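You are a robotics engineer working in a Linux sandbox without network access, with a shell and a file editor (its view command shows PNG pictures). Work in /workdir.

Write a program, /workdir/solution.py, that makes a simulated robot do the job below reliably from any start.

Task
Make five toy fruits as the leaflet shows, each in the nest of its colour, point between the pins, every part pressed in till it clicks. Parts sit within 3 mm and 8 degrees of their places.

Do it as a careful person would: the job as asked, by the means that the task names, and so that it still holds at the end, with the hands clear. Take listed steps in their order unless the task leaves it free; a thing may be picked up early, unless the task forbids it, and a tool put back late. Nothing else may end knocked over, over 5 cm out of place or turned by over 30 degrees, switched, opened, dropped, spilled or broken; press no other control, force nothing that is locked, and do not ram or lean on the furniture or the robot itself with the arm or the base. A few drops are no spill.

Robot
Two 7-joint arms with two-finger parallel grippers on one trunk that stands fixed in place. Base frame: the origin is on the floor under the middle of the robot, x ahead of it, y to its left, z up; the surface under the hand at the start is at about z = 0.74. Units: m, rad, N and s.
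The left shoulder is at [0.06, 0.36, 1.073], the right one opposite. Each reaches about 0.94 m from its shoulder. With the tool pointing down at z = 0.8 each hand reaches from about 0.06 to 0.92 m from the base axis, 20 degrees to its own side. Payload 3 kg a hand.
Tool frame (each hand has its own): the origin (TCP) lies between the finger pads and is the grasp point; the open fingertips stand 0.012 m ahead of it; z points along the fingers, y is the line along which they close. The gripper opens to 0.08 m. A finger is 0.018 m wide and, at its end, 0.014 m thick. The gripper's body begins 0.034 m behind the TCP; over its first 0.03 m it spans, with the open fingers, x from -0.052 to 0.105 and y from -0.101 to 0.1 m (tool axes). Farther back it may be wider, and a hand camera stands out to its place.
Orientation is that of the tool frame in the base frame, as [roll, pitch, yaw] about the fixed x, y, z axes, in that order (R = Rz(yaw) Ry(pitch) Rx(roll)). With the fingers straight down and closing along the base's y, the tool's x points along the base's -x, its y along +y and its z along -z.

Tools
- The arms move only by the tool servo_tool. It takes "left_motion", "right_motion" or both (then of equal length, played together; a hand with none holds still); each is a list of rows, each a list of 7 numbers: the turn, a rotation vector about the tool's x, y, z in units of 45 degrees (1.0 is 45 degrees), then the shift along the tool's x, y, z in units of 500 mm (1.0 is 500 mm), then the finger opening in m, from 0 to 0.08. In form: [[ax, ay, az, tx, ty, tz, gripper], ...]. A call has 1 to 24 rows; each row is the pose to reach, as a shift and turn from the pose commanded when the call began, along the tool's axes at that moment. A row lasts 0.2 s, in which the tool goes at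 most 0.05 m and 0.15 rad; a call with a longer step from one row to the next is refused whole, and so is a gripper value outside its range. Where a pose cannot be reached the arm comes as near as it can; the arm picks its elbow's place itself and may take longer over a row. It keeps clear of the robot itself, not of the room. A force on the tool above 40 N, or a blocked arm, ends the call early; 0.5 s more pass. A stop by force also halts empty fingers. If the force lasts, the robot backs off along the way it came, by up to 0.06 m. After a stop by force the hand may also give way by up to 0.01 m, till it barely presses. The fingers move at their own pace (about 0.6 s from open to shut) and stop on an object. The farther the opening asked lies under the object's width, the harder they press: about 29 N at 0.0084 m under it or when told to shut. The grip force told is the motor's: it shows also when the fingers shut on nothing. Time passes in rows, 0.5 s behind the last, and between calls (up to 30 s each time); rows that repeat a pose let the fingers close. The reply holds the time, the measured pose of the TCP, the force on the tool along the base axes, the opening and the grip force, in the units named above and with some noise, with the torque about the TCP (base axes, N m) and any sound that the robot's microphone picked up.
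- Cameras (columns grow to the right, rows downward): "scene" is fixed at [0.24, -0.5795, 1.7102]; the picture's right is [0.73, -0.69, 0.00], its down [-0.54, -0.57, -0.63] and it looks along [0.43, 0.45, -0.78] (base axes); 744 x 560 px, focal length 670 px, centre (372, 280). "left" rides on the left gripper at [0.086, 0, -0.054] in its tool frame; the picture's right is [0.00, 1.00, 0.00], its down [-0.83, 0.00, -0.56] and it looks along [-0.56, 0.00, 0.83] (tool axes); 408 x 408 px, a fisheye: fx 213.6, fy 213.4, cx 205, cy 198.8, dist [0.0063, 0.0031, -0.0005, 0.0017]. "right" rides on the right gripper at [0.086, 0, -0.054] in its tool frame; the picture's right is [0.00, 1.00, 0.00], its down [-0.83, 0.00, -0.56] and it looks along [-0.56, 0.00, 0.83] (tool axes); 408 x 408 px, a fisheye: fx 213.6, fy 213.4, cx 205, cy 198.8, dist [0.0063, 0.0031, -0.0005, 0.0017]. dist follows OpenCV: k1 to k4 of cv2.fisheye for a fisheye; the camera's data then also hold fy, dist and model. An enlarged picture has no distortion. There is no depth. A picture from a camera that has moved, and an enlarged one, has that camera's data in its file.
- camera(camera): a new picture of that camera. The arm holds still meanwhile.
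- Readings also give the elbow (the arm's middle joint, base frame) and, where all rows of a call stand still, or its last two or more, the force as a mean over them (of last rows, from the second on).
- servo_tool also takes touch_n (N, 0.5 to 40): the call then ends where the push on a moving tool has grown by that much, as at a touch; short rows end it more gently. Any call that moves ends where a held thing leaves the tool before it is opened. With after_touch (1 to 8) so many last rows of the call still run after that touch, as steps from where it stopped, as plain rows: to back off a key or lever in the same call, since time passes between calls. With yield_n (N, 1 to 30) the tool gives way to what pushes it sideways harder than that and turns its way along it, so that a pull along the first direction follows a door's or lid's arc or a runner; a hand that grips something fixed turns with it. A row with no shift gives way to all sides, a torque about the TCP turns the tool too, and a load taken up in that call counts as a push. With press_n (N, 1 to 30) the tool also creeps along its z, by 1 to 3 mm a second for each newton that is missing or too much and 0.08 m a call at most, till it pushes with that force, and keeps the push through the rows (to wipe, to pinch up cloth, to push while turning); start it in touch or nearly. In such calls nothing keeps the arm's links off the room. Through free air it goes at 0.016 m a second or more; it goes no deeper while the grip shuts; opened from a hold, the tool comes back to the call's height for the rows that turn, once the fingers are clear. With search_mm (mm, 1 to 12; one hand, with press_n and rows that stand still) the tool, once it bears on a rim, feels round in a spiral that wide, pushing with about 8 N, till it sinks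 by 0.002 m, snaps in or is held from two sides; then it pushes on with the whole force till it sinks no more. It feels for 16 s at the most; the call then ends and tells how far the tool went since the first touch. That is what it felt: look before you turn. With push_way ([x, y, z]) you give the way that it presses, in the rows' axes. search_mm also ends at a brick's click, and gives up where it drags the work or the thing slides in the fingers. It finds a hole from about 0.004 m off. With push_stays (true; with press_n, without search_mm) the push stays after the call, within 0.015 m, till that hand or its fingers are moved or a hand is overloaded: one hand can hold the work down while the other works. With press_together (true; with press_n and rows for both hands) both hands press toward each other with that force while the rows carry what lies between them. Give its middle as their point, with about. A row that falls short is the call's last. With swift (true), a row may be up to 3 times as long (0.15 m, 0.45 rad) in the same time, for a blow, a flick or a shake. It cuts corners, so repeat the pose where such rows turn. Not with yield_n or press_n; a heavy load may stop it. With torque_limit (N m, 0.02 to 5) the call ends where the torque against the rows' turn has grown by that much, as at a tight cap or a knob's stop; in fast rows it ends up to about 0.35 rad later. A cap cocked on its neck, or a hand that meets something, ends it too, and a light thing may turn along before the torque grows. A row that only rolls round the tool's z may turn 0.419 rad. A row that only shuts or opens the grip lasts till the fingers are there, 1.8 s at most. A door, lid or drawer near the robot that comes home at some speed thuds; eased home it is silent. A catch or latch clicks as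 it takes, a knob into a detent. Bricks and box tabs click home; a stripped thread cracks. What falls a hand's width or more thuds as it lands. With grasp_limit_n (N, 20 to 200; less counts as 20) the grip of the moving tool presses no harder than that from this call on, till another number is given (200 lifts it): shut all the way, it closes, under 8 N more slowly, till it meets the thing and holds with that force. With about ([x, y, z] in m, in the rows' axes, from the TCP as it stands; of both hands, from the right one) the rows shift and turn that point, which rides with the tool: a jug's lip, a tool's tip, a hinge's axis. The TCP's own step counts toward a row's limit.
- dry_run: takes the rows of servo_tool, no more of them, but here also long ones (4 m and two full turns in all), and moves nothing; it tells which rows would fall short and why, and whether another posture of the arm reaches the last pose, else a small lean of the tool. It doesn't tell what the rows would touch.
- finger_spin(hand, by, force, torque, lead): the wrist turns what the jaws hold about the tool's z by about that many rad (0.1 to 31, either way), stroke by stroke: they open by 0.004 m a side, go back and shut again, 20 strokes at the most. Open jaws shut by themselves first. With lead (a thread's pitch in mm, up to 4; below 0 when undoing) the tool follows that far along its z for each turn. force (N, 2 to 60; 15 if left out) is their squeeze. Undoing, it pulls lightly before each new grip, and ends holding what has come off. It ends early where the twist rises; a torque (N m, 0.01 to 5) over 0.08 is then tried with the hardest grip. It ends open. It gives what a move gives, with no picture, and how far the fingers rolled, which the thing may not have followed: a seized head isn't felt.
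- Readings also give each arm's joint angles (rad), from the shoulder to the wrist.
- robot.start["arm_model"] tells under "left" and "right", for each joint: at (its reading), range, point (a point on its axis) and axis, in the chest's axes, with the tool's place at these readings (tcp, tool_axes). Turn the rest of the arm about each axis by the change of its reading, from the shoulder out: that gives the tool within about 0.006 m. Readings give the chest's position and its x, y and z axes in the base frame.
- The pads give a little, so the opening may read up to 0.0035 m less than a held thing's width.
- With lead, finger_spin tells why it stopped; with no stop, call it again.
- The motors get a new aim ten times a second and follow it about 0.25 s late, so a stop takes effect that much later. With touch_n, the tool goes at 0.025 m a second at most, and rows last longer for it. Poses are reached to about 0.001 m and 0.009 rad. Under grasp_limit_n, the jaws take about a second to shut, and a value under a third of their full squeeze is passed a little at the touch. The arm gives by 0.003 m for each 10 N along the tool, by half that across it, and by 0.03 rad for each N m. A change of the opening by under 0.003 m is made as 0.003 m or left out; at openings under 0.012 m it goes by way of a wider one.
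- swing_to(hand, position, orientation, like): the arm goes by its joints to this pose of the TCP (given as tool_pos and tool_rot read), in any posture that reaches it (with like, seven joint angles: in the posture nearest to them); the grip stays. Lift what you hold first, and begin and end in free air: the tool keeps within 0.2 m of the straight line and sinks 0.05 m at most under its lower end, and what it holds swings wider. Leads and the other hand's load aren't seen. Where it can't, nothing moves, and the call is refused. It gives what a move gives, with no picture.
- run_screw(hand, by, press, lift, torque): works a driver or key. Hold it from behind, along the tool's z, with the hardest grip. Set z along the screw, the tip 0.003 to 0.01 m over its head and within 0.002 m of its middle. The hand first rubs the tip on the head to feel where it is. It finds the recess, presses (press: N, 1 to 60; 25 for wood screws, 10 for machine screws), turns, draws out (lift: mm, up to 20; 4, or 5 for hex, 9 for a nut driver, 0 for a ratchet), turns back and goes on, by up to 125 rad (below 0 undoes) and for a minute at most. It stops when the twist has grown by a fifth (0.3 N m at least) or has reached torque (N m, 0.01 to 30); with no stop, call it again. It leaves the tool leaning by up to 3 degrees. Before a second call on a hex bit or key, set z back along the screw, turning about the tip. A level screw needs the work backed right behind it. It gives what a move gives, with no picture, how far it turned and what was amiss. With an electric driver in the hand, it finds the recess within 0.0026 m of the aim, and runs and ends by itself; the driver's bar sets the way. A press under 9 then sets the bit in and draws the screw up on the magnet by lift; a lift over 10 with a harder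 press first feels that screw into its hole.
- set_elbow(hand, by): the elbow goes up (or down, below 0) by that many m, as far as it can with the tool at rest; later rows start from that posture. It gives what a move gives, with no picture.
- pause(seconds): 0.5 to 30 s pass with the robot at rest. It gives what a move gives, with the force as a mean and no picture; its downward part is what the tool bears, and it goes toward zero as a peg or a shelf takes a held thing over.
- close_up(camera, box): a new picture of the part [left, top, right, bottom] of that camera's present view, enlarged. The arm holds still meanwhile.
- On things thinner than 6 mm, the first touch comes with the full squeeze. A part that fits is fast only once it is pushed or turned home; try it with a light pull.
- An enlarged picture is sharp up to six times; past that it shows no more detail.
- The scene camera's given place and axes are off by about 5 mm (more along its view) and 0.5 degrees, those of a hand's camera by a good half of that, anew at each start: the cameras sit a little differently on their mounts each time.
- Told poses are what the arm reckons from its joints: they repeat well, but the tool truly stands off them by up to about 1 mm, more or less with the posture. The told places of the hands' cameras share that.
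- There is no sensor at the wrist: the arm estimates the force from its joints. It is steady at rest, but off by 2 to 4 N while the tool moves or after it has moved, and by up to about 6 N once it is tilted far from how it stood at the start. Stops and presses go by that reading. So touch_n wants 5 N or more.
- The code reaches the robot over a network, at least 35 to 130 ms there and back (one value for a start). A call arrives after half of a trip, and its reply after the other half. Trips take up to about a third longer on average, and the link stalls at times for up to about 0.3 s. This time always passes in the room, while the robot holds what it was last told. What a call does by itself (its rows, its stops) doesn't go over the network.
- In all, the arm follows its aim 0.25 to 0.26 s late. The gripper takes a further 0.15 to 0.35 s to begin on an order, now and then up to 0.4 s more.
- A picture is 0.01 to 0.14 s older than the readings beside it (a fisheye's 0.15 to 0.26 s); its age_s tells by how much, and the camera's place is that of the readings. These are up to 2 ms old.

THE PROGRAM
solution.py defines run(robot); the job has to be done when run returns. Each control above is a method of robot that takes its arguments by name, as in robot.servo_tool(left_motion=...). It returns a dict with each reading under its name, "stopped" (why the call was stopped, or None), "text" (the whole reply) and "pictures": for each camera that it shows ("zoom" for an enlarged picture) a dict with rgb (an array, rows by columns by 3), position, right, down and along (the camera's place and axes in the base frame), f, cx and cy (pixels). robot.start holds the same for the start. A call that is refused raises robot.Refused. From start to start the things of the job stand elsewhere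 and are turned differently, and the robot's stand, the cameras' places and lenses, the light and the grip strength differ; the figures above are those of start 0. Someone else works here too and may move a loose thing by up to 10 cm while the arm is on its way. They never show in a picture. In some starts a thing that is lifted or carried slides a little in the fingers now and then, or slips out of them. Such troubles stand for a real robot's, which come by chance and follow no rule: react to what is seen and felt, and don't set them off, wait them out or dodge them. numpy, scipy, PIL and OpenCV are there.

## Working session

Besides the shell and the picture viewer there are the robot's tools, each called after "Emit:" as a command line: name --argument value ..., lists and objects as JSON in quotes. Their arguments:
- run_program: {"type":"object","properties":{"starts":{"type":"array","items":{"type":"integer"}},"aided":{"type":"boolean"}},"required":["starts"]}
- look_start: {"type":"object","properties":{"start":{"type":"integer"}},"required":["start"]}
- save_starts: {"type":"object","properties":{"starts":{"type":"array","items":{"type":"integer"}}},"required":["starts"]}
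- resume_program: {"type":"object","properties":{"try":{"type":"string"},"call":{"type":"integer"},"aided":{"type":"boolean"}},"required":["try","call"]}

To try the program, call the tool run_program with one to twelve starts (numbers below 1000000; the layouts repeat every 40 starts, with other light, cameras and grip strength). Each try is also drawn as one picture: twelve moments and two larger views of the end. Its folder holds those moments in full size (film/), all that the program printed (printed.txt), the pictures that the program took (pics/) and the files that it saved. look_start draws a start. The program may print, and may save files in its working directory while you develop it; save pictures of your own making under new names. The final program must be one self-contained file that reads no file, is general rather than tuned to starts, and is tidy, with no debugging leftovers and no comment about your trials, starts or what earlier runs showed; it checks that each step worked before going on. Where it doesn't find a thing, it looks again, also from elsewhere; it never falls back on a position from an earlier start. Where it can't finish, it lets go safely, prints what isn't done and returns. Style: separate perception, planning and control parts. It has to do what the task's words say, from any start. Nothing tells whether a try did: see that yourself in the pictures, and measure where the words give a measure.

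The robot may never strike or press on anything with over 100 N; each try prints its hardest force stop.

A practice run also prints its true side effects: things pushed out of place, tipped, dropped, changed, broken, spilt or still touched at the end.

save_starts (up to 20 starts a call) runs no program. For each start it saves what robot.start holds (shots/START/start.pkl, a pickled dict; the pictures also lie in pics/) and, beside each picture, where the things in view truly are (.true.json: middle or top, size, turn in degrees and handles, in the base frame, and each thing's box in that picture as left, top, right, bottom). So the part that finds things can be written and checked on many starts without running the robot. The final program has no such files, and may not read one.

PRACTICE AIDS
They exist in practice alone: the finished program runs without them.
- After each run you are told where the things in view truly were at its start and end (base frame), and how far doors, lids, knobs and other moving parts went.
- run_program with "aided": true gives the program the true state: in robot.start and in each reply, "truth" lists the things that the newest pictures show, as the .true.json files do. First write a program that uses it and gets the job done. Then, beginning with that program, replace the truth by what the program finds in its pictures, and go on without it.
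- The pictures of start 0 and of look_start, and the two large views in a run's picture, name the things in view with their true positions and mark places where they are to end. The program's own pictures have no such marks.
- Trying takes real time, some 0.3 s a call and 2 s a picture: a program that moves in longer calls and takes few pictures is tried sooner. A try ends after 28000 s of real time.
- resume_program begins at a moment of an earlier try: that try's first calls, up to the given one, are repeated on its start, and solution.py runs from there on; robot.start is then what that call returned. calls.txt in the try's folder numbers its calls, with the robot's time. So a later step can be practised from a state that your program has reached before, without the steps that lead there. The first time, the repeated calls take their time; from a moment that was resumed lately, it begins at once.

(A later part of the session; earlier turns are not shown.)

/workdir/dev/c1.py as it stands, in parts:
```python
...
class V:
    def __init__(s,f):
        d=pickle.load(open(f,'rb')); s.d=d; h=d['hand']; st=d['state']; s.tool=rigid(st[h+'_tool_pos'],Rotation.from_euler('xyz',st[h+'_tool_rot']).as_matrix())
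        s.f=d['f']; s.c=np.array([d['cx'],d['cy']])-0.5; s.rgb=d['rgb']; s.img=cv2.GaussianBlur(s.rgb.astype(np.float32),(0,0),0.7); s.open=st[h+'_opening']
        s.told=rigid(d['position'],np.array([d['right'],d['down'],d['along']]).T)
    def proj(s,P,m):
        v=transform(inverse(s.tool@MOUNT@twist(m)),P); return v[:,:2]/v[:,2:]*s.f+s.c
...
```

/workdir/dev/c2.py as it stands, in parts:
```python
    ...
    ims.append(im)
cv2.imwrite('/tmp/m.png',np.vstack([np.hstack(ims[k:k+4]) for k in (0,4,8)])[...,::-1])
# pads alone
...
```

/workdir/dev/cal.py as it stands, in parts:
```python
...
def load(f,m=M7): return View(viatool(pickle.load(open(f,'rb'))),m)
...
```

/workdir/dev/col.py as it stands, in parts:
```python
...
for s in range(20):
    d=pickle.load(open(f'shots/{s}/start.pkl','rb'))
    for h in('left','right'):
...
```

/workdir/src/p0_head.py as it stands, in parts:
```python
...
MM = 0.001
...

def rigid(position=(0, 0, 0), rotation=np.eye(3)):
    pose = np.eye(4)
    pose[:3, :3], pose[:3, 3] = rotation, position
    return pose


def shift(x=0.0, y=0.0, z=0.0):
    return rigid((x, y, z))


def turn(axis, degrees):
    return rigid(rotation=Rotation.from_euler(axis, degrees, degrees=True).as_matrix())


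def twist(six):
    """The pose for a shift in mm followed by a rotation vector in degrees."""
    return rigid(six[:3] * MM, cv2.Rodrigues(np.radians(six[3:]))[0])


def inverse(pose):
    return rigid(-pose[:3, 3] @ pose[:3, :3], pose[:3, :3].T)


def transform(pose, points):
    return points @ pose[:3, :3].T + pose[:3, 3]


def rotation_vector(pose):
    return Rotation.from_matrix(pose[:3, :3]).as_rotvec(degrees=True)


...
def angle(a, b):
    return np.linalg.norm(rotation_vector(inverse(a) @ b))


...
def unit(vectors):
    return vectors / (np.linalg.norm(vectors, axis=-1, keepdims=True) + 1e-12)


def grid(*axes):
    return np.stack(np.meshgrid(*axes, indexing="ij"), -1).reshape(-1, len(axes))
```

```bash
cd /workdir; cat > src/p1_models.py <<'E'


# ---------------------------------------------------------------------------------------
# Shapes of the parts, the jig and the hand
#
# A part's frame has x toward the fruit's point and z up as the part lies in the finished
# fruit. A shell's origin is the middle of its round rim; a sprig's lies between its stems.
# ---------------------------------------------------------------------------------------

SHELL_RADIUS = 17 * MM
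TABLE_Z = 0.74
LABEL_Z = TABLE_Z + 12 * MM
NEST_PITCH = 62 * MM
NEST_FROM_LABEL = shift(44.5 * MM, 0, 18 * MM)
SEAT_ON_BACK = {"sprig": shift(-19.4 * MM, 0, 1 * MM), "face": shift(0, 0, 1.3 * MM)}

HAND_DOWN = turn("y", 180)
CAMERA_MOUNT = shift(0.086, 0, -0.054) @ turn("y", -34.2) @ turn("z", 90)
FINGERTIP = 12 * MM


def shell_points(hollow_up):
    """Surface points of a half shell: a sphere drawn out to a point, with two notches."""
    def profile(azimuth):
        cone = np.arccos(17 / 23.8)
        flank = 17 / np.cos(np.clip(cone - np.abs(azimuth), 0, None))
        return np.minimum(flank, 23.2)

    along, around = grid(np.radians(np.arange(0, 180.1, 0.75)),
                         np.radians(np.arange(0, 180.1, 1.0))).T
    rim = np.c_[np.cos(along), np.sin(along)] * profile(along)[:, None]
    points = np.c_[rim[:, 0], rim[:, 1] * np.cos(around), rim[:, 1] * np.sin(around)]
    edge = points[points[:, 2] < 1e-6]
    rings = [edge * (1 - inset / 17) for inset in np.linspace(0, 2, 7)]
    if hollow_up:
        points[:, 2] = np.minimum(points[:, 2], 15.7)
        rings += [edge * (1 - inset / 17) - [0, 0, lip]
                  for inset, lip in grid([0.8, 1.4, 2.0], [0.4, 0.8])]
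    else:
        groove = 0.64 * np.exp(-(points[:, 1] / 1.9) ** 2) * np.clip(points[:, 2] / 5, 0, 1)
        points *= (1 - groove / 17)[:, None]
    points = np.vstack([points] + rings)

    sin, cos = np.sin(np.radians(24)), np.cos(np.radians(24))
    across = np.abs(points[:, 1]) * cos + points[:, 0] * sin
    depth = np.maximum(points[:, 2], 0) + 1e-3
    widen = np.maximum(3.4 / np.hypot(across, depth) - 1, 0) * (points[:, 0] < 0)
    points += widen[:, None] * np.c_[across * sin, across * cos * np.sign(points[:, 1]),
                                     depth * (points[:, 2] >= 0)]
    return points * [1, 1, -1 if hollow_up else 1] * MM


def sprig_points():
    """Surface points of a sprig: a U-shaped stalk with a leaf at each end."""
    knots = np.array([[9.43, 0, 3.3], [9.09, 3.03, 3.22], [6.98, 5.59, 2.71], [1.79, 7.88, 2.01]])
    x, y, radius = (np.interp(np.linspace(0, 3, 60), range(4), k) for k in knots.T)
    tangent = unit(gaussian_filter1d(np.c_[x, y], 5, axis=0, order=1, mode="nearest"))
    tangent[0] = 0, 1
    ring = np.linspace(0, 2 * np.pi, 100, endpoint=False)[:, None]
    stalk = np.stack([x + radius * tangent[:, 1] * np.cos(ring),
                      y - radius * tangent[:, 0] * np.cos(ring), radius * np.sin(ring)], -1)

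    t = np.linspace(0, 1, 90)
    width = np.interp(t, np.linspace(0, 1, 8), [1.89, 3.8, 5.07, 5.46, 4.9, 3.57, 1.9, 0.15])
    root, tip = np.r_[knots[3, :2], 0], np.array([-14.33, 19.82, -0.29])
    side = unit(np.cross(tip - root, [0, 0, 1]))
    leaf = root + t[:, None] * (tip - root) + (width * np.cos(ring))[..., None] * side
    leaf[..., 2] += 5.4 * t * (1 - t) + 1.46 * np.sqrt(width / 5) * np.sin(ring)
    half = np.vstack([stalk.reshape(-1, 3), leaf.reshape(-1, 3)])
    return np.vstack([half, half * [1, -1, 1]]) * MM


def thin_out(points, spacing):
    return points[np.unique(np.round(points / spacing), axis=0, return_index=True)[1]]
E
cat > dev/c3.py <<'E'
from c1 import *
exec(open('/workdir/src/p1_models.py').read())
print(CAMERA_MOUNT-MOUNT)
M=pickle.load(open('dev/mounts.pk','rb'))
PTS={'back':shell_points(True),'face':shell_points(False),'sprig':sprig_points()}
for k in PTS: print(k,len(PTS[k]),len(thin_out(PTS[k],0.25*MM)),PTS[k].min(0)*1e3,PTS[k].max(0)*1e3)
def truepose(t):
    k='back' if 'back' in t['name'] else 'face' if 'face' in t['name'] else 'sprig'; T=rigid(t['centre'])@turn('z',t['yaw']+90)
    if k=='sprig': return k,T@shift(0.0006)@turn('y',-6)
    T=T@shift(-0.0036); T[2,3]=0.7597 if k=='back' else 0.7593; return k,T
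def white(rgb):
    f=cv2.GaussianBlur(rgb.astype(np.float32),(0,0),1)[40:240,70:340].reshape(-1,3)
    m=f.min(1); return f[(m>np.percentile(m,85))&(m<=np.percentile(m,97))].mean(0)
if __name__=='__main__':
  st={}
  for s in (1,2,6,14,15,18):
    parts=pickle.load(open(f'runs/012_start{s}/parts.pk','rb')); wh={h:white(pickle.load(open(f'runs/012_start{s}/over_{h}.pkl','rb'))['rgb']) for h in('left','right')}; print(s,wh)
    for f in sorted(glob.glob(f'runs/012_start{s}/[fth]*_[0-9]*.pkl')):
        v=V(f); t=parts[int(f.split('_')[-1][:-4])]; k,T=truepose(t); h=v.d['hand']
        u=np.rint(v.proj(transform(T,PTS[k]),M[s,h])).astype(int)
        if u.min()<0 or u.max()>407: continue
        m=np.zeros((408,408),np.uint8); m[u[:,1],u[:,0]]=1; m=cv2.morphologyEx(m,cv2.MORPH_CLOSE,np.ones((5,5)))
        w=wh[h]/wh[h].mean(); hsv=cv2.cvtColor(((cv2.GaussianBlur(v.img,(0,0),1)+0)/w/255).astype(np.float32),cv2.COLOR_RGB2HSV); hsv[...,0]=(hsv[...,0]+60)%360-60
        e=max(3,int(np.sqrt(m.sum())/10)); ins=hsv[cv2.erode(m,np.ones((e,e)))>0]; out=hsv[(cv2.dilate(m,np.ones((4*e,4*e)))>0)&(cv2.dilate(m,np.ones((e,e)))==0)]
        if len(ins)<20 or np.median(ins[:,1])<0.3: continue
        st.setdefault(t['name'],[]).append(np.r_[np.percentile(ins[:,0],[5,50,95]),np.percentile(ins[:,1],[5,50]),np.percentile(ins[:,2],[5,50]),np.median(out,0),np.percentile(out[:,1],90)])
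  np.set_printoptions(precision=2)
  for k in sorted(st): a=np.array(st[k]); print(k,len(a)); print('   min',a.min(0)); print('   max',a.max(0))
E
python3 dev/c3.py
```

```text
[[ 0.  0. -0.  0.]
 [ 0.  0.  0.  0.]
 [ 0. -0. -0.  0.]
 [ 0.  0.  0.  0.]]
back 54541 31875 [-17.  -17.  -15.7] [23.2 17.   0.8]
face 49501 29821 [-17. -17.   0.] [23.2   17.    16.702]
sprig 30000 17311 [-14.419 -19.941  -3.3  ] [12.73  19.941  3.3  ]
1 {'left': array([178.929, 177.375, 176.965], dtype=float32), 'right': array([188.825, 197.712, 205.652], dtype=float32)}
2 {'left': array([173.955, 169.36 , 160.905], dtype=float32), 'right': array([151.957, 146.909, 137.556], dtype=float32)}
6 {'left': array([111.72 , 109.415, 104.743], dtype=float32), 'right': array([130.48 , 123.612, 112.933], dtype=float32)}
14 {'left': array([147.581, 145.896, 139.135], dtype=float32), 'right': array([172.904, 170.244, 161.75 ], dtype=float32)}
15 {'left': array([178.139, 177.362, 172.752], dtype=float32), 'right': array([142.079, 142.143, 140.364], dtype=float32)}
18 {'left': array([196.994, 183.692, 176.189], dtype=float32), 'right': array([167.911, 165.128, 154.31 ], dtype=float32)}
dark leaf sprig 54
   min [ 57.08 125.82 127.96   0.23   0.47   0.17   0.36  35.11   0.32   0.4    0.38]
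   max [129.65 131.16 133.1    0.48   0.58   0.52   0.57  38.85   0.41   0.63   0.55]
green back shell 18
   min [ 79.12  80.69  86.92   0.39   0.68   0.16   0.29 104.12   0.05   0.3    0.09]
   max [ 80.62  82.67  90.39   0.54   0.77   0.29   0.46 208.21   0.09   0.43   0.49]
green face shell 10
   min [75.22 79.33 80.79  0.51  0.63  0.4   0.55 36.62  0.38  0.4   0.4 ]
   max [77.74 80.86 82.79  0.58  0.68  0.55  0.67 42.11  0.41  0.54  0.44]
orange back shell 18
   min [ 18.17  23.84  27.19   0.41   0.66   0.21   0.32 127.73   0.06   0.31   0.09]
   max [ 21.21  24.8   30.68   0.6    0.75   0.43   0.58 214.77   0.09   0.59   0.43]
orange face shell 14
   min [-6.53 26.03 27.44  0.03  0.38  0.26  0.49 34.82  0.32  0.28  0.41]
   max [ 27.58  28.52 265.52   0.59   0.66   0.68   0.94  36.24   0.44   0.59   0.49]
purple back shell 6
   min [259.56 270.03 271.2    0.26   0.56   0.15   0.22 206.51   0.08   0.35   0.18]
   max [268.96 270.71 273.05   0.55   0.66   0.22   0.38 218.3    0.12   0.48   0.34]
purple face shell 18
   min [267.71 270.38 274.45   0.42   0.51   0.34   0.45  34.67   0.36   0.38   0.38]
   max [270.66 272.86 280.15   0.47   0.55   0.46   0.62  36.92   0.4    0.55   0.43]
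red back shell 18
   min [ -1.34   1.06   1.83   0.48   0.74   0.16   0.27 133.65   0.06   0.31   0.13]
   max [  1.03   1.88   2.77   0.74   0.88   0.35   0.45 215.99   0.1    0.6    0.41]
red face shell 18
   min [-0.71  1.15  2.76  0.57  0.69  0.43  0.59 33.58  0.38  0.41  0.4 ]
   max [ 0.61  2.17  6.4   0.63  0.73  0.65  0.81 35.48  0.43  0.6   0.46]
yellow back shell 5
   min [ 46.73  49.48  50.92   0.47   0.76   0.28   0.39 198.79   0.09   0.37   0.26]
   max [ 47.79  50.22  53.04   0.58   0.81   0.39   0.58 210.65   0.12   0.45   0.53]
yellow face shell 5
   min [47.87 50.1  51.13  0.6   0.73  0.48  0.57 36.43  0.41  0.33  0.44]
   max [50.22 51.15 52.19  0.67  0.75  0.62  0.75 38.06  0.44  0.45  0.52]
```

```bash
cd /workdir; cat > src/p2_vision.py <<'E'


# ---------------------------------------------------------------------------------------
# Perception
# ---------------------------------------------------------------------------------------

# Hue, its half range and the least saturation of each colour, after white balance.
COLOURS = {"red": (1.5, 12, 0.52), "orange": (24.5, 9.5, 0.5), "yellow": (51, 11, 0.52),
           "green": (82, 17, 0.42), "leaf": (130, 25, 0.3), "purple": (271, 24, 0.33)}
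FRUIT_COLOURS = [colour for colour in COLOURS if colour != "leaf"]


def ramp(values, middle, width):
    return np.clip(0.5 + (values - middle) / width, 0, 1).astype(np.float32)


def sample(image, pixels):
    pixels = pixels.astype(np.float32)
    return cv2.remap(image, pixels[..., 0], pixels[..., 1], cv2.INTER_LINEAR)


def white_balance(picture):
    """The tint of the palest things in a picture."""
    pixels = cv2.blur(picture["rgb"], (3, 3)).reshape(-1, 3).astype(np.float32)
    paleness = pixels.min(1)
    low, high = np.percentile(paleness, [88, 98])
    white = pixels[(paleness >= low) & (paleness <= high)].mean(0)
    return white / white.mean()


class View:
    """A picture, pinhole or fisheye, with the pose of the camera that took it."""

    def __init__(self, picture, pose, white):
        self.pose = pose
        self.focal = np.array([picture["f"], picture.get("fy", picture["f"])])
        self.centre = np.array([picture["cx"], picture["cy"]]) - 0.5
        self.distortion = picture["dist"] if picture.get("model") == "fisheye" else None
        self.image = cv2.GaussianBlur(picture["rgb"].astype(np.float32), (0, 0), 0.7) / white
        self.size = np.array(self.image.shape[1::-1])
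        self.hsv = cv2.cvtColor(cv2.GaussianBlur(self.image, (0, 0), 0.8) + 2, cv2.COLOR_RGB2HSV)

    def project(self, points):
        local = transform(inverse(self.pose), points)
        if self.distortion is None:
            return local[..., :2] / np.maximum(local[..., 2:], MM) * self.focal + self.centre
        off_axis = np.arctan2(np.linalg.norm(local[..., :2], axis=-1), local[..., 2])
        radius = off_axis * np.polyval(np.r_[self.distortion[::-1], 1], off_axis ** 2)
        return unit(local[..., :2]) * radius[..., None] * self.focal + self.centre

    def ray(self, pixel):
        """Direction through a pixel of a pinhole picture, of unit depth."""
        return self.pose[:3, :3] @ np.r_[(pixel - self.centre) / self.focal, 1]

    def depth(self, point):
        return (point - self.pose[:3, 3]) @ self.pose[:3, 2]

    def scale(self, point):
        """Pixels per m at a point."""
        return self.focal[0] / max(self.depth(point), 0.01)

    def shows(self, pixels, margin=6):
        return np.all((pixels > margin) & (pixels < self.size - margin), axis=-1)

    def likeness(self, colour):
        """How much each pixel is of a named colour, of any colour, or dark: 0 to 1."""
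        hue, saturation, value = np.moveaxis(self.hsv, -1, 0)
        if colour == "dark":
            return ramp(-np.log(value + 10), -4.4, 1.3)
        if colour == "any":
            return ramp(saturation, 0.28, 0.25)
        middle, half_range, least = COLOURS[colour]
        off = np.abs((hue - middle + 180) % 360 - 180)
        return ramp(-off, -half_range, 6) * ramp(saturation, least, 0.2)


class Wire:
    """Straight edges, given in mm, with the thing to the left of each as it is seen."""

    def __init__(self, edges):
        start, end = np.moveaxis(np.array(edges, float) * MM, 1, 0)
        self.points = np.vstack([start + t * (end - start) for t in np.linspace(0.1, 0.9, 9)])
        self.tangents = np.tile(unit(end - start), (9, 1))

    def outline(self, view, pose):
        ahead, here = (view.project(transform(pose, self.points + step * self.tangents))
                       for step in (0.1 * MM, 0))
        return self.points, unit(ahead - here) @ [[0, 1], [-1, 0]]


class Solid:
    """A dense cloud of surface points whose silhouette is matched with pictures."""

    def __init__(self, points):
        self.points = thin_out(points, 0.2 * MM)
        self.coarse = thin_out(points, 0.8 * MM)

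    def outline(self, view, pose):
        """The points that lie on the silhouette, and its outward normals there."""
        pixels = view.project(transform(pose, self.points))
        cell = 0.35 * MM * view.scale(pose[:3, 3])
        corner = pixels.min(0) - 4 * cell
        cells = np.clip(np.rint((pixels - corner) / cell), 0, 600).astype(int)
        mask = fill(cells, cells.max(0) + 5)
        contour = max(cv2.findContours(mask, cv2.RETR_EXTERNAL, cv2.CHAIN_APPROX_NONE)[0], key=len)
        contour = contour[:, 0].astype(float)
        tangents = gaussian_filter1d(contour, 2.0, axis=0, order=1, mode="wrap")[::2]
        normals = unit(tangents) @ [[0, 1], [-1, 0]]
        inner = cv2.erode(mask, np.ones((5, 5), np.uint8))
        outer = np.flatnonzero(inner[cells[:, 1], cells[:, 0]] == 0)
        nearest = cKDTree(pixels[outer]).query(corner + (contour[::2] + 2.5 * normals) * cell)[1]
        return self.points[outer[nearest]], normals


def fill(cells, size):
    """A mask of the given size that covers the cells and the gaps between them."""
    cells = cells[np.all((cells >= 0) & (cells < size), axis=1)]
    mask = np.zeros(size[::-1], np.uint8)
    mask[cells[:, 1], cells[:, 0]] = 1
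    return cv2.morphologyEx(mask, cv2.MORPH_CLOSE, np.ones((3, 3), np.uint8))


SHAPES = {"back": Solid(shell_points(True)), "face": Solid(shell_points(False)),
          "sprig": Solid(sprig_points())}


def find_edges(view, likeness, pixels, normals, span):
    """Distance along each normal to the edge where the colour ends, and whether one is there."""
    steps = np.arange(-span - 6, span + 6.01, 0.5)
    lines = pixels[:, None] + normals[:, None] * steps[:, None]
    contrast = np.linalg.norm(gaussian_filter1d(sample(view.image, lines), 1.5, 1, 1), axis=2)
    fading = -gaussian_filter1d(sample(likeness, lines), 5, 1, 1)
    peak = (contrast * np.maximum(fading, 0))[:, 12:-12].argmax(1) + 12
    rows = np.arange(len(pixels))
    around = np.arange(-1, 2)
    for _ in range(4):
        climb = contrast[rows[:, None], peak[:, None] + around].argmax(1) - 1
        peak = peak + climb
    before, top, after = contrast[rows[:, None], peak[:, None] + around].T
    fine = np.clip(0.5 * (before - after) / np.minimum(before - 2 * top + after, -1e-6), -0.5, 0.5)
    return steps[peak] + 0.5 * fine, fading[rows, peak] > 0.01


@dataclass
class Fit:
    pose: np.ndarray
    quality: float      # share of the model's outline that lies on an edge of the picture


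def fit_outline(views, shape, colour, guess, spread, search=2.5, visible=None):
    """Refine a pose until the shape's outline lies on the edges of the colour.

    spread says how far the pose may stray from the guess (mm and degrees, along the guess's
    own axes), search how far off the edges may lie at first (mm). visible picks the model
    points that nothing hides.
    """
    likenesses = [view.likeness(colour) for view in views]
    change = np.zeros(6)
    for reach in (search, search / 2, 0.8, 0.5, 0.5):
        pose, matches, expected = guess @ twist(change), [], 0
        for view, likeness in zip(views, likenesses):
            points, normals = shape.outline(view, pose)
            pixels = view.project(transform(pose, points))
            per_mm = view.scale(transform(pose, points.mean(0))) * MM
            offsets, found = find_edges(view, likeness, pixels, normals, max(2.5, reach * per_mm))
            seen = view.shows(pixels) & (True if visible is None else visible(points))
            found &= seen
            expected += seen.sum()
            edges = pixels + normals * offsets[:, None]
            matches.append((view, points[found], normals[found] / max(per_mm, 4), edges[found]))

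        def misfit(six):
            moved = guess @ twist(six)
            return np.concatenate([((view.project(transform(moved, points)) - edges) * normals).sum(1)
                                   for view, points, normals, edges in matches])

        width = max(0.12, reach / 5)
        change = least_squares(lambda six: np.r_[robust(misfit(six), width), 0.3 * six / spread],
                               change, method="lm", max_nfev=60).x
    return Fit(guess @ twist(change), np.sum(np.abs(misfit(change)) < 0.25) / max(expected, 40))


def robust(residuals, width):
    """Residuals whose squares sum to the Cauchy loss."""
    return np.sign(residuals) * width * np.sqrt(np.log1p((residuals / width) ** 2))


def patch_near(view, colour, point, within):
    """Mask of the patch of a colour that lies nearest a point, or None."""
    per_m = view.scale(point)
    mask = (view.likeness(colour) > 0.5).astype(np.uint8)
    seam = np.ones((max(3, int(0.8 * MM * per_m)),) * 2, np.uint8)
    mask = cv2.morphologyEx(cv2.morphologyEx(mask, cv2.MORPH_CLOSE, seam), cv2.MORPH_OPEN, seam)
    patches = []
    for contour in cv2.findContours(mask, cv2.RETR_EXTERNAL, cv2.CHAIN_APPROX_NONE)[0]:
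        off = np.linalg.norm(contour[:, 0].mean(0) - view.project(point)) / per_m
        if cv2.contourArea(contour) > (10 * MM * per_m) ** 2 and off < within:
            patches.append((off, contour))
    if not patches:
        return None
    return cv2.drawContours(np.zeros_like(mask), [min(patches, key=lambda p: p[0])[1]], 0, 1, -1)


def match_patch(view, patch, shape, turns, near):
    """Poses of a shape that cover a patch, one for each turn, the best cover first."""
    cell = max(1, int(0.9 * MM * view.scale(near)))
    target = patch[cell // 2::cell, cell // 2::cell]
    size = np.array(target.shape[::-1])
    middle = np.argwhere(patch).mean(0)[::-1]
    ranked = []
    for pose in turns:
        pose, aim, depth = pose.copy(), middle, view.depth(near)
        for _ in range(3):
            pose[:3, 3] = view.pose[:3, 3] + view.ray(aim) * depth
            pixels = view.project(transform(pose, shape.coarse))
            cover = fill(np.rint((pixels - cell // 2) / cell).astype(int), size)
            cover = cv2.erode(cover, np.array([[1, 1], [1, 1]], np.uint8)) | cover * 0
            moments = cv2.moments(cover, True)
            if moments["m00"] == 0:
                break
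            centre = np.array([moments["m10"], moments["m01"]]) / moments["m00"] * cell + cell // 2
            aim = aim + middle - centre
            depth *= np.sqrt(moments["m00"] * cell ** 2 / patch.sum())
        ranked.append((np.sum(cover & target) / np.sum(cover | target), pose))
    return [pose for _, pose in sorted(ranked, key=lambda entry: -entry[0])]
E
cat > dev/lib.py <<'E'
import glob,pickle,sys,time
for _f in sorted(glob.glob('/workdir/src/p[0-4]*.py')): exec(compile(open(_f).read(),_f,'exec'))
np.set_printoptions(precision=2,suppress=True,linewidth=170)
def loadview(f,mount=np.zeros(6),white=np.ones(3,np.float32)):
    d=pickle.load(open(f,'rb')); h=d['hand']; st=d['state']; tool=rigid(st[h+'_tool_pos'],Rotation.from_euler('xyz',st[h+'_tool_rot']).as_matrix())
    v=View(d,tool@CAMERA_MOUNT@twist(mount),white); v.tool=tool; v.hand=h; v.opening=st[h+'_opening']; v.rgb=d['rgb']; return v
def truepose(t):
    k='back' if 'back' in t['name'] else 'face' if 'face' in t['name'] else 'sprig'; T=rigid(t['centre'])@turn('z',t['yaw']+90); c=t['name'].split()[0].replace('dark','leaf')
    if k=='sprig': return k,c,T@shift(0.0006)@turn('y',-6)
    T=T@shift(-0.0036); T[2,3]=0.7597 if k=='back' else 0.7593; return k,c,T
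def draw(v,shape,pose,text='',col=(255,255,255),im=None):
    if im is None: im=np.clip(v.image*1.2,0,255).astype(np.uint8)
    if pose is not None:
        for a in v.project(transform(pose,shape.outline(v,pose)[0]))[::2]: cv2.circle(im,tuple(np.rint(np.clip(a,-999,999)).astype(int).tolist()),1,col,-1)
    cv2.putText(im,text,(2,14),0,0.5,(0,255,255),1); return im
def sheet(ims,cols=6,out='/tmp/m.png',scale=0.75):
    ims=[cv2.resize(i,(int(408*scale),)*2,interpolation=cv2.INTER_AREA) for i in ims]; ims+=[ims[0]*0]*(-len(ims)%cols)
    cv2.imwrite(out,np.vstack([np.hstack(ims[k:k+cols]) for k in range(0,len(ims),cols)])[...,::-1])
E
cat > dev/t1.py <<'E'
from lib import *
M=pickle.load(open('dev/mounts.pk','rb')); R={}; bad=[]
for s in (1,2,6,14,15,18):
    parts=pickle.load(open(f'runs/012_start{s}/parts.pk','rb')); wh={h:white_balance(pickle.load(open(f'runs/012_start{s}/over_{h}.pkl','rb'))) for h in('left','right')}; print(s,wh)
    for f in sorted(glob.glob(f'runs/012_start{s}/[th]*_[0-9]*.pkl')):
        h=pickle.load(open(f,'rb'))['hand']; v=loadview(f,M[s,h],wh[h]); k,c,T=truepose(parts[int(f.split('_')[-1][:-4])])
        t0=time.time(); r=fit_outline([v],SHAPES[k],c,T@twist(np.array([1,-1,1,2,-2,4.])),np.array([5,5,5,5,5,10.]))
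        e=np.r_[(r.pose-T)[:3,3]@T[:3,:3]*1e3,rotation_vector(inverse(T)@r.pose),r.quality,time.time()-t0]
        R.setdefault((k,f.split('/')[-1].split('_')[0]),[]).append(e); bad.append((r.quality,draw(v,SHAPES[k],r.pose,f'{s} {r.quality:.2f}')))
for k in sorted(R): a=np.array(R[k]); print(k,len(a)); print('  mean',a.mean(0),'\n  std ',a.std(0),'\n  max ',abs(a-a.mean(0)).max(0))
bad.sort(key=lambda e:e[0]); sheet([b[1] for b in bad[:18]])
E
python3 dev/t1.py
```

```text
1 {'left': array([1.01, 1.  , 0.99], dtype=float32), 'right': array([0.96, 1.  , 1.04], dtype=float32)}
2 {'left': array([1.04, 1.01, 0.96], dtype=float32), 'right': array([1.05, 1.01, 0.94], dtype=float32)}
6 {'left': array([1.  , 1.01, 0.99], dtype=float32), 'right': array([1.07, 1.01, 0.92], dtype=float32)}
14 {'left': array([1.03, 1.01, 0.96], dtype=float32), 'right': array([1.02, 1.01, 0.97], dtype=float32)}
15 {'left': array([1.01, 1.01, 0.99], dtype=float32), 'right': array([1.01, 1.  , 0.99], dtype=float32)}
18 {'left': array([1.05, 0.99, 0.96], dtype=float32), 'right': array([1.03, 1.02, 0.95], dtype=float32)}
('back', 'hover') 18
  mean [ 0.46  0.14  0.6  -0.28  0.22 -0.39  0.84  0.06] 
  std  [0.83 0.38 1.35 0.92 0.49 0.56 0.09 0.01] 
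  max  [1.95 0.96 5.05 3.49 1.14 1.63 0.19 0.02]
('back', 'top') 18
  mean [ 0.43  0.16  1.02 -0.61 -0.53 -0.24  0.95  0.06] 
  std  [0.55 0.41 0.64 0.87 0.82 0.5  0.03 0.01] 
  max  [1.19 0.92 1.45 1.64 1.73 0.99 0.05 0.02]
('face', 'hover') 18
  mean [-0.33 -0.07  0.73  0.42  1.05  0.24  0.92  0.06] 
  std  [0.55 0.49 0.65 0.42 0.33 0.52 0.03 0.01] 
  max  [1.1  1.16 1.36 1.14 0.79 0.95 0.07 0.02]
('face', 'top') 18
  mean [ 0.11 -0.13  1.3   1.12  1.89  0.28  0.93  0.06] 
  std  [0.42 0.46 1.02 0.86 1.25 0.39 0.04 0.01] 
  max  [0.72 1.07 2.36 1.65 2.2  0.91 0.11 0.01]
('sprig', 'hover') 12
  mean [ 0.    0.04  0.19 -0.07  0.12 -0.02  0.99  0.04] 
  std  [0.35 0.73 0.5  0.25 0.19 0.17 0.01 0.  ] 
  max  [0.81 1.3  0.94 0.53 0.36 0.32 0.02 0.  ]
('sprig', 'top') 12
  mean [-0.09  0.08  0.75  0.78  0.5   0.24  0.95  0.05] 
  std  [0.31 0.65 0.45 0.31 0.66 0.16 0.02 0.01] 
  max  [0.6  1.38 1.04 0.64 1.3  0.34 0.04 0.01]
```

View /tmp/m.png

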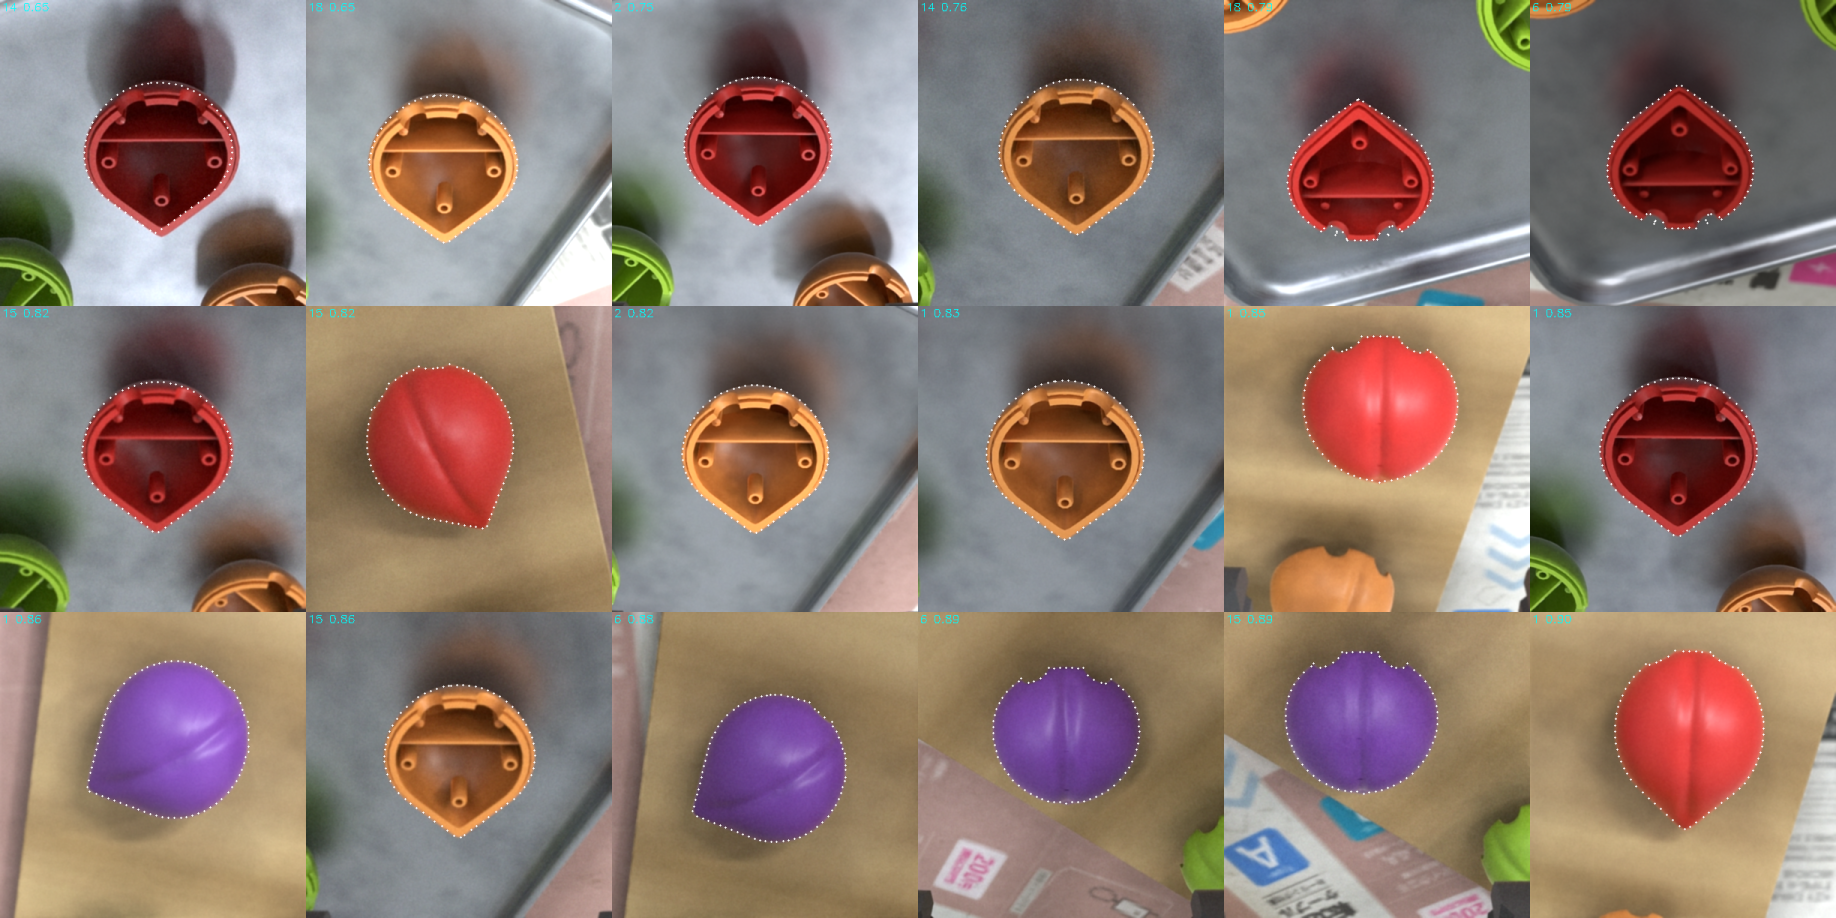

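```bash
cd /workdir; python3 - <<'E'
s=open('src/p2_vision.py').read()
s=s[:s.index('def patch_near')]
s=s.replace('''COLOURS = {"red": (1.5, 12, 0.52), "orange": (24.5, 9.5, 0.5), "yellow": (51, 11, 0.52),
           "green": (82, 17, 0.42), "leaf": (130, 25, 0.3), "purple": (271, 24, 0.33)}''','''COLOURS = {"red": (1.5, 12, 0.44), "orange": (24.5, 9.5, 0.42), "yellow": (51.5, 10.5, 0.45),
           "green": (82, 17, 0.36), "leaf": (130, 25, 0.28), "purple": (271, 24, 0.3)}''').replace("ramp(saturation, least, 0.2)","ramp(saturation, least, 0.3)")
s+='''def rough_poses(view, shape, colour, guesses, within, count=3):
    """Slide each guess across the picture to where it covers the colour best; return the best few."""
    cell = MM * view.scale(guesses[0][:3, 3])
    likeness = cv2.resize(view.likeness(colour), None, fx=1 / cell, fy=1 / cell,
                          interpolation=cv2.INTER_AREA)
    likeness = np.pad(likeness, 40)
    spots = np.stack(np.meshgrid(*(np.arange(n) for n in likeness.shape[::-1])), -1) - 40
    spots = (spots + 0.5) * cell - 0.5
    ranked = []
    for guess in guesses:
        origin = view.project(guess[:3, 3])
        pixels = view.project(transform(guess, shape.coarse))
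        inside = fill(np.rint((pixels - origin) / cell).astype(int) + 35, np.array([71, 71]))
        band = cv2.dilate(inside, np.ones((7, 7), np.uint8)) - inside
        inside = cv2.erode(inside, cv2.getStructuringElement(cv2.MORPH_CROSS, (3, 3)))
        kernel = inside / max(inside.sum(), 1) - 0.6 * band / max(band.sum(), 1)
        score = cv2.filter2D(likeness, -1, kernel.astype(np.float32))
        score[np.linalg.norm(spots - origin, axis=-1) > within / MM * cell] = -1
        best = np.unravel_index(score.argmax(), score.shape)
        place = view.pose[:3, 3] + view.ray(spots[best]) * view.depth(guess[:3, 3])
        ranked.append((score[best], rigid(place, guess[:3, :3])))
    chosen = []
    for score, pose in sorted(ranked, key=lambda entry: -entry[0]):
        if score > 0.3 and len(chosen) < count and all(angle(pose, c) > 18 for c in chosen):
            chosen.append(pose)
    return chosen


def find_part(view, kind, colour, guesses, within, spread=(8, 8, 8, 6, 6, 15), visible=None):
    """The best fit of a part near any of the guesses; its quality is 0 if nothing is there."""
    fits = [fit_outline([view], SHAPES[kind], colour, pose, np.array(spread), visible=visible)
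            for pose in rough_poses(view, SHAPES[kind], colour, guesses, within)]
    return max(fits, key=lambda fit: fit.quality, default=Fit(guesses[0], 0.0))


def roughness(view, pose):
    """How busy the middle of a shell looks: high inside its hollow, low on its dome."""
    per_mm = MM * view.scale(pose[:3, 3])
    steps = np.arange(-10, 10.1, 0.5)
    pixels = view.project(pose[:3, 3]) + grid(steps, steps).reshape(len(steps), -1, 2) * per_mm
    shade = np.log(cv2.GaussianBlur(view.hsv[..., 2], (0, 0), 0.3 * per_mm) + 10)
    return np.mean(np.hypot(*np.gradient(sample(shade, pixels))))
'''
open('src/p2_vision.py','w').write(s)
E
cat > dev/t2.py <<'E'
from lib import *
M=pickle.load(open('dev/mounts.pk','rb')); R={}; bad=[]; rng=np.random.default_rng(0)
for s in (1,2,6,14,15,18):
    parts=pickle.load(open(f'runs/012_start{s}/parts.pk','rb')); wh={h:white_balance(pickle.load(open(f'runs/012_start{s}/over_{h}.pkl','rb'))) for h in('left','right')}
    for f in sorted(glob.glob(f'runs/012_start{s}/[thf]*_[0-9]*.pkl')):
        h=pickle.load(open(f,'rb'))['hand']; v=loadview(f,M[s,h],wh[h]); k,c,T=truepose(parts[int(f.split('_')[-1][:-4])])
        if not v.shows(v.project(transform(T,SHAPES[k].coarse))).all(): continue
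        l=transform(inverse(v.tool@CAMERA_MOUNT),T[:3,3]); 
        if l[1]/l[2]>0.17: continue
        t0=time.time(); p=T[:3,3]+rng.uniform(-6,6,3)*MM; r=find_part(v,k,c,[rigid(p)@turn('z',a) for a in range(0,360,10)],0.02)
        e=np.r_[(r.pose-T)[:3,3]@T[:3,:3]*1e3,rotation_vector(inverse(T)@r.pose),r.quality,time.time()-t0,roughness(v,r.pose)*100]
        R.setdefault((k,f.split('/')[-1].split('_')[0]),[]).append(e); bad.append((r.quality-abs(e[5])/30,draw(v,SHAPES[k],r.pose,f'{s} {r.quality:.2f} {e[:6].round()}')))
for k in sorted(R): a=np.array(R[k]); print(k,len(a)); print('  mean',a.mean(0),'\n  std ',a.std(0),'\n  min ',a.min(0),'\n  max ',a.max(0))
bad.sort(key=lambda e:e[0]); sheet([b[1] for b in bad[:18]])
E
python3 dev/t2.py
```

```text
('back', 'far') 17
  mean [ 0.16 -0.04  1.63 -0.26 -0.01 -0.12  0.91  0.31  5.71] 
  std  [0.93 0.68 1.24 0.96 0.63 0.46 0.06 0.03 0.56] 
  min  [-1.37 -1.69 -1.34 -1.65 -1.31 -1.    0.76  0.27  4.89] 
  max  [1.65 0.83 3.56 2.41 1.19 0.76 0.97 0.37 6.69]
('back', 'hover') 18
  mean [ 0.2   0.16  0.98 -0.02  0.24 -0.25  0.91  0.28  7.22] 
  std  [0.74 0.42 0.59 0.32 0.52 0.42 0.06 0.04 0.72] 
  min  [-1.01 -0.83 -0.78 -0.5  -0.29 -0.93  0.82  0.22  6.18] 
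  max  [1.75 0.81 2.   0.7  1.42 0.38 0.98 0.35 8.75]
('back', 'top') 18
  mean [ 0.45  0.15  0.97 -0.96 -0.27 -0.27  0.95  0.28  6.82] 
  std  [0.55 0.41 0.67 1.01 0.84 0.49 0.03 0.03 0.82] 
  min  [-0.71 -0.78 -0.59 -3.03 -1.91 -1.26  0.9   0.24  5.59] 
  max  [1.45 0.81 2.41 1.04 1.48 0.49 0.99 0.33 8.55]
('face', 'far') 24
  mean [ 0.09  0.71  0.92  0.02  0.55 -1.91  0.94  0.32  1.52] 
  std  [1.23 0.96 1.59 0.46 0.54 9.43 0.05 0.02 0.28] 
  min  [ -2.13  -0.91  -1.62  -0.9   -1.04 -47.1    0.75   0.28   0.97] 
  max  [2.01 3.   3.44 0.97 1.6  0.87 0.99 0.35 2.22]
('face', 'hover') 18
  mean [-0.31 -0.08  0.72  0.27  0.93 -6.01  0.91  0.29  1.55] 
  std  [ 0.57  0.49  0.62  0.41  0.81 25.58  0.07  0.02  0.24] 
  min  [  -1.29   -1.23   -0.56   -0.4    -2.01 -111.46    0.65    0.25    1.09] 
  max  [0.82 0.7  1.69 1.19 1.94 1.13 0.96 0.33 1.97]
('face', 'top') 18
  mean [ 0.1  -0.16  1.38  0.44  2.16  0.27  0.94  0.29  1.49] 
  std  [0.43 0.47 1.   1.18 1.18 0.49 0.04 0.02 0.22] 
  min  [-0.49 -1.21 -0.93 -2.42 -0.03 -0.75  0.85  0.25  0.98] 
  max  [0.84 0.59 2.55 2.51 4.36 1.01 0.99 0.34 1.91]
('sprig', 'hover') 12
  mean [-0.    0.04  0.2  -0.14  0.18 -0.05  0.99  0.22  5.64] 
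  std  [0.35 0.73 0.5  0.24 0.19 0.16 0.01 0.01 0.16] 
  min  [-0.81 -1.26 -0.75 -0.47 -0.1  -0.29  0.98  0.2   5.38] 
  max  [0.36 1.3  0.74 0.33 0.54 0.26 1.   0.24 5.94]
('sprig', 'top') 12
  mean [-0.08  0.08  0.74  0.53  0.99  0.2   0.95  0.23  4.82] 
  std  [0.31 0.65 0.49 0.35 0.74 0.17 0.01 0.02 0.17] 
  min  [-0.7  -0.98 -0.33 -0.28  0.25 -0.19  0.92  0.2   4.45] 
  max  [0.36 1.47 1.31 0.96 2.51 0.46 0.98 0.25 5.  ]
```

View /tmp/m.png

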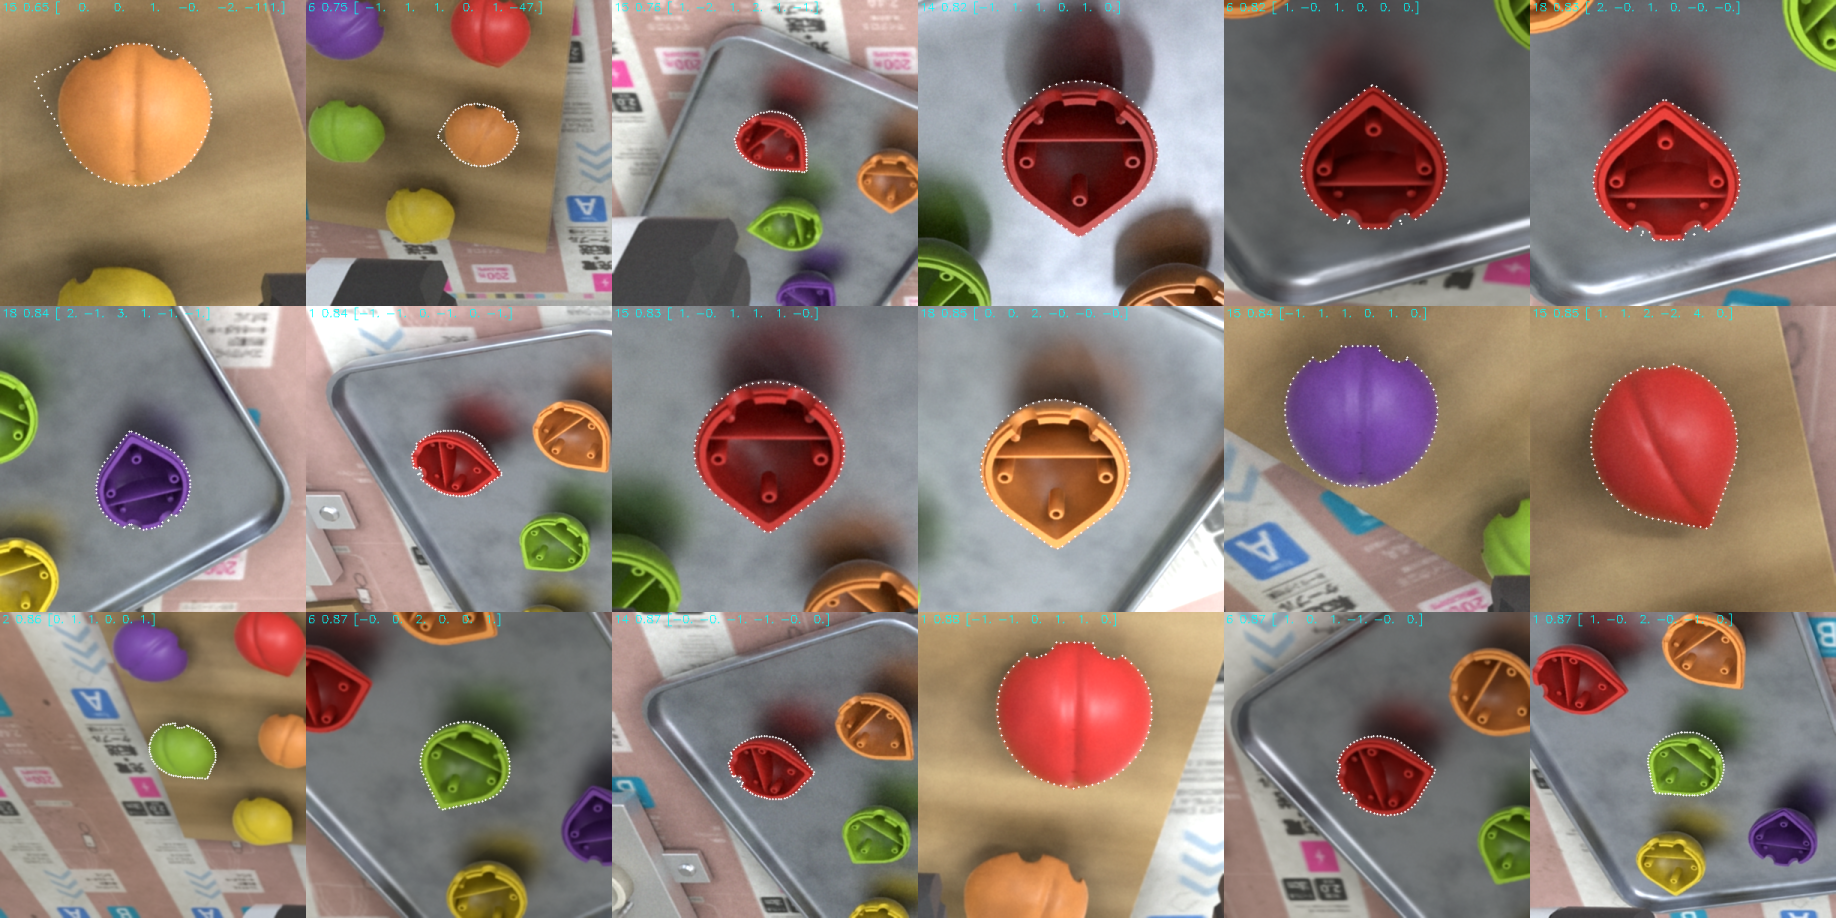

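```bash
cd /workdir; cat > /tmp/t.py <<'E'
import sys; sys.path.insert(0,'/workdir/dev')
from lib import *
ims=[]
for s in range(20):
    d=pickle.load(open(f'shots/{s}/start.pkl','rb')); p=d['pictures']['scene']
    v=View(p,rigid(p['position'],np.array([p['right'],p['down'],p['along']]).T),np.ones(3,np.float32))
    P=grid(np.arange(1.2,0.4,-0.003),np.arange(0.45,-0.9,-0.003),[0.74]).reshape(267,450,3)
    im=sample(v.image,v.project(P)).astype(np.uint8); cv2.putText(im,str(s),(2,14),0,0.6,(255,255,0),2); ims.append(im)
cv2.imwrite('/tmp/m.png',np.vstack([np.hstack(ims[k:k+4]) for k in range(0,20,4)])[...,::-1])
E
python3 /tmp/t.py
```

```text
(no output)
```

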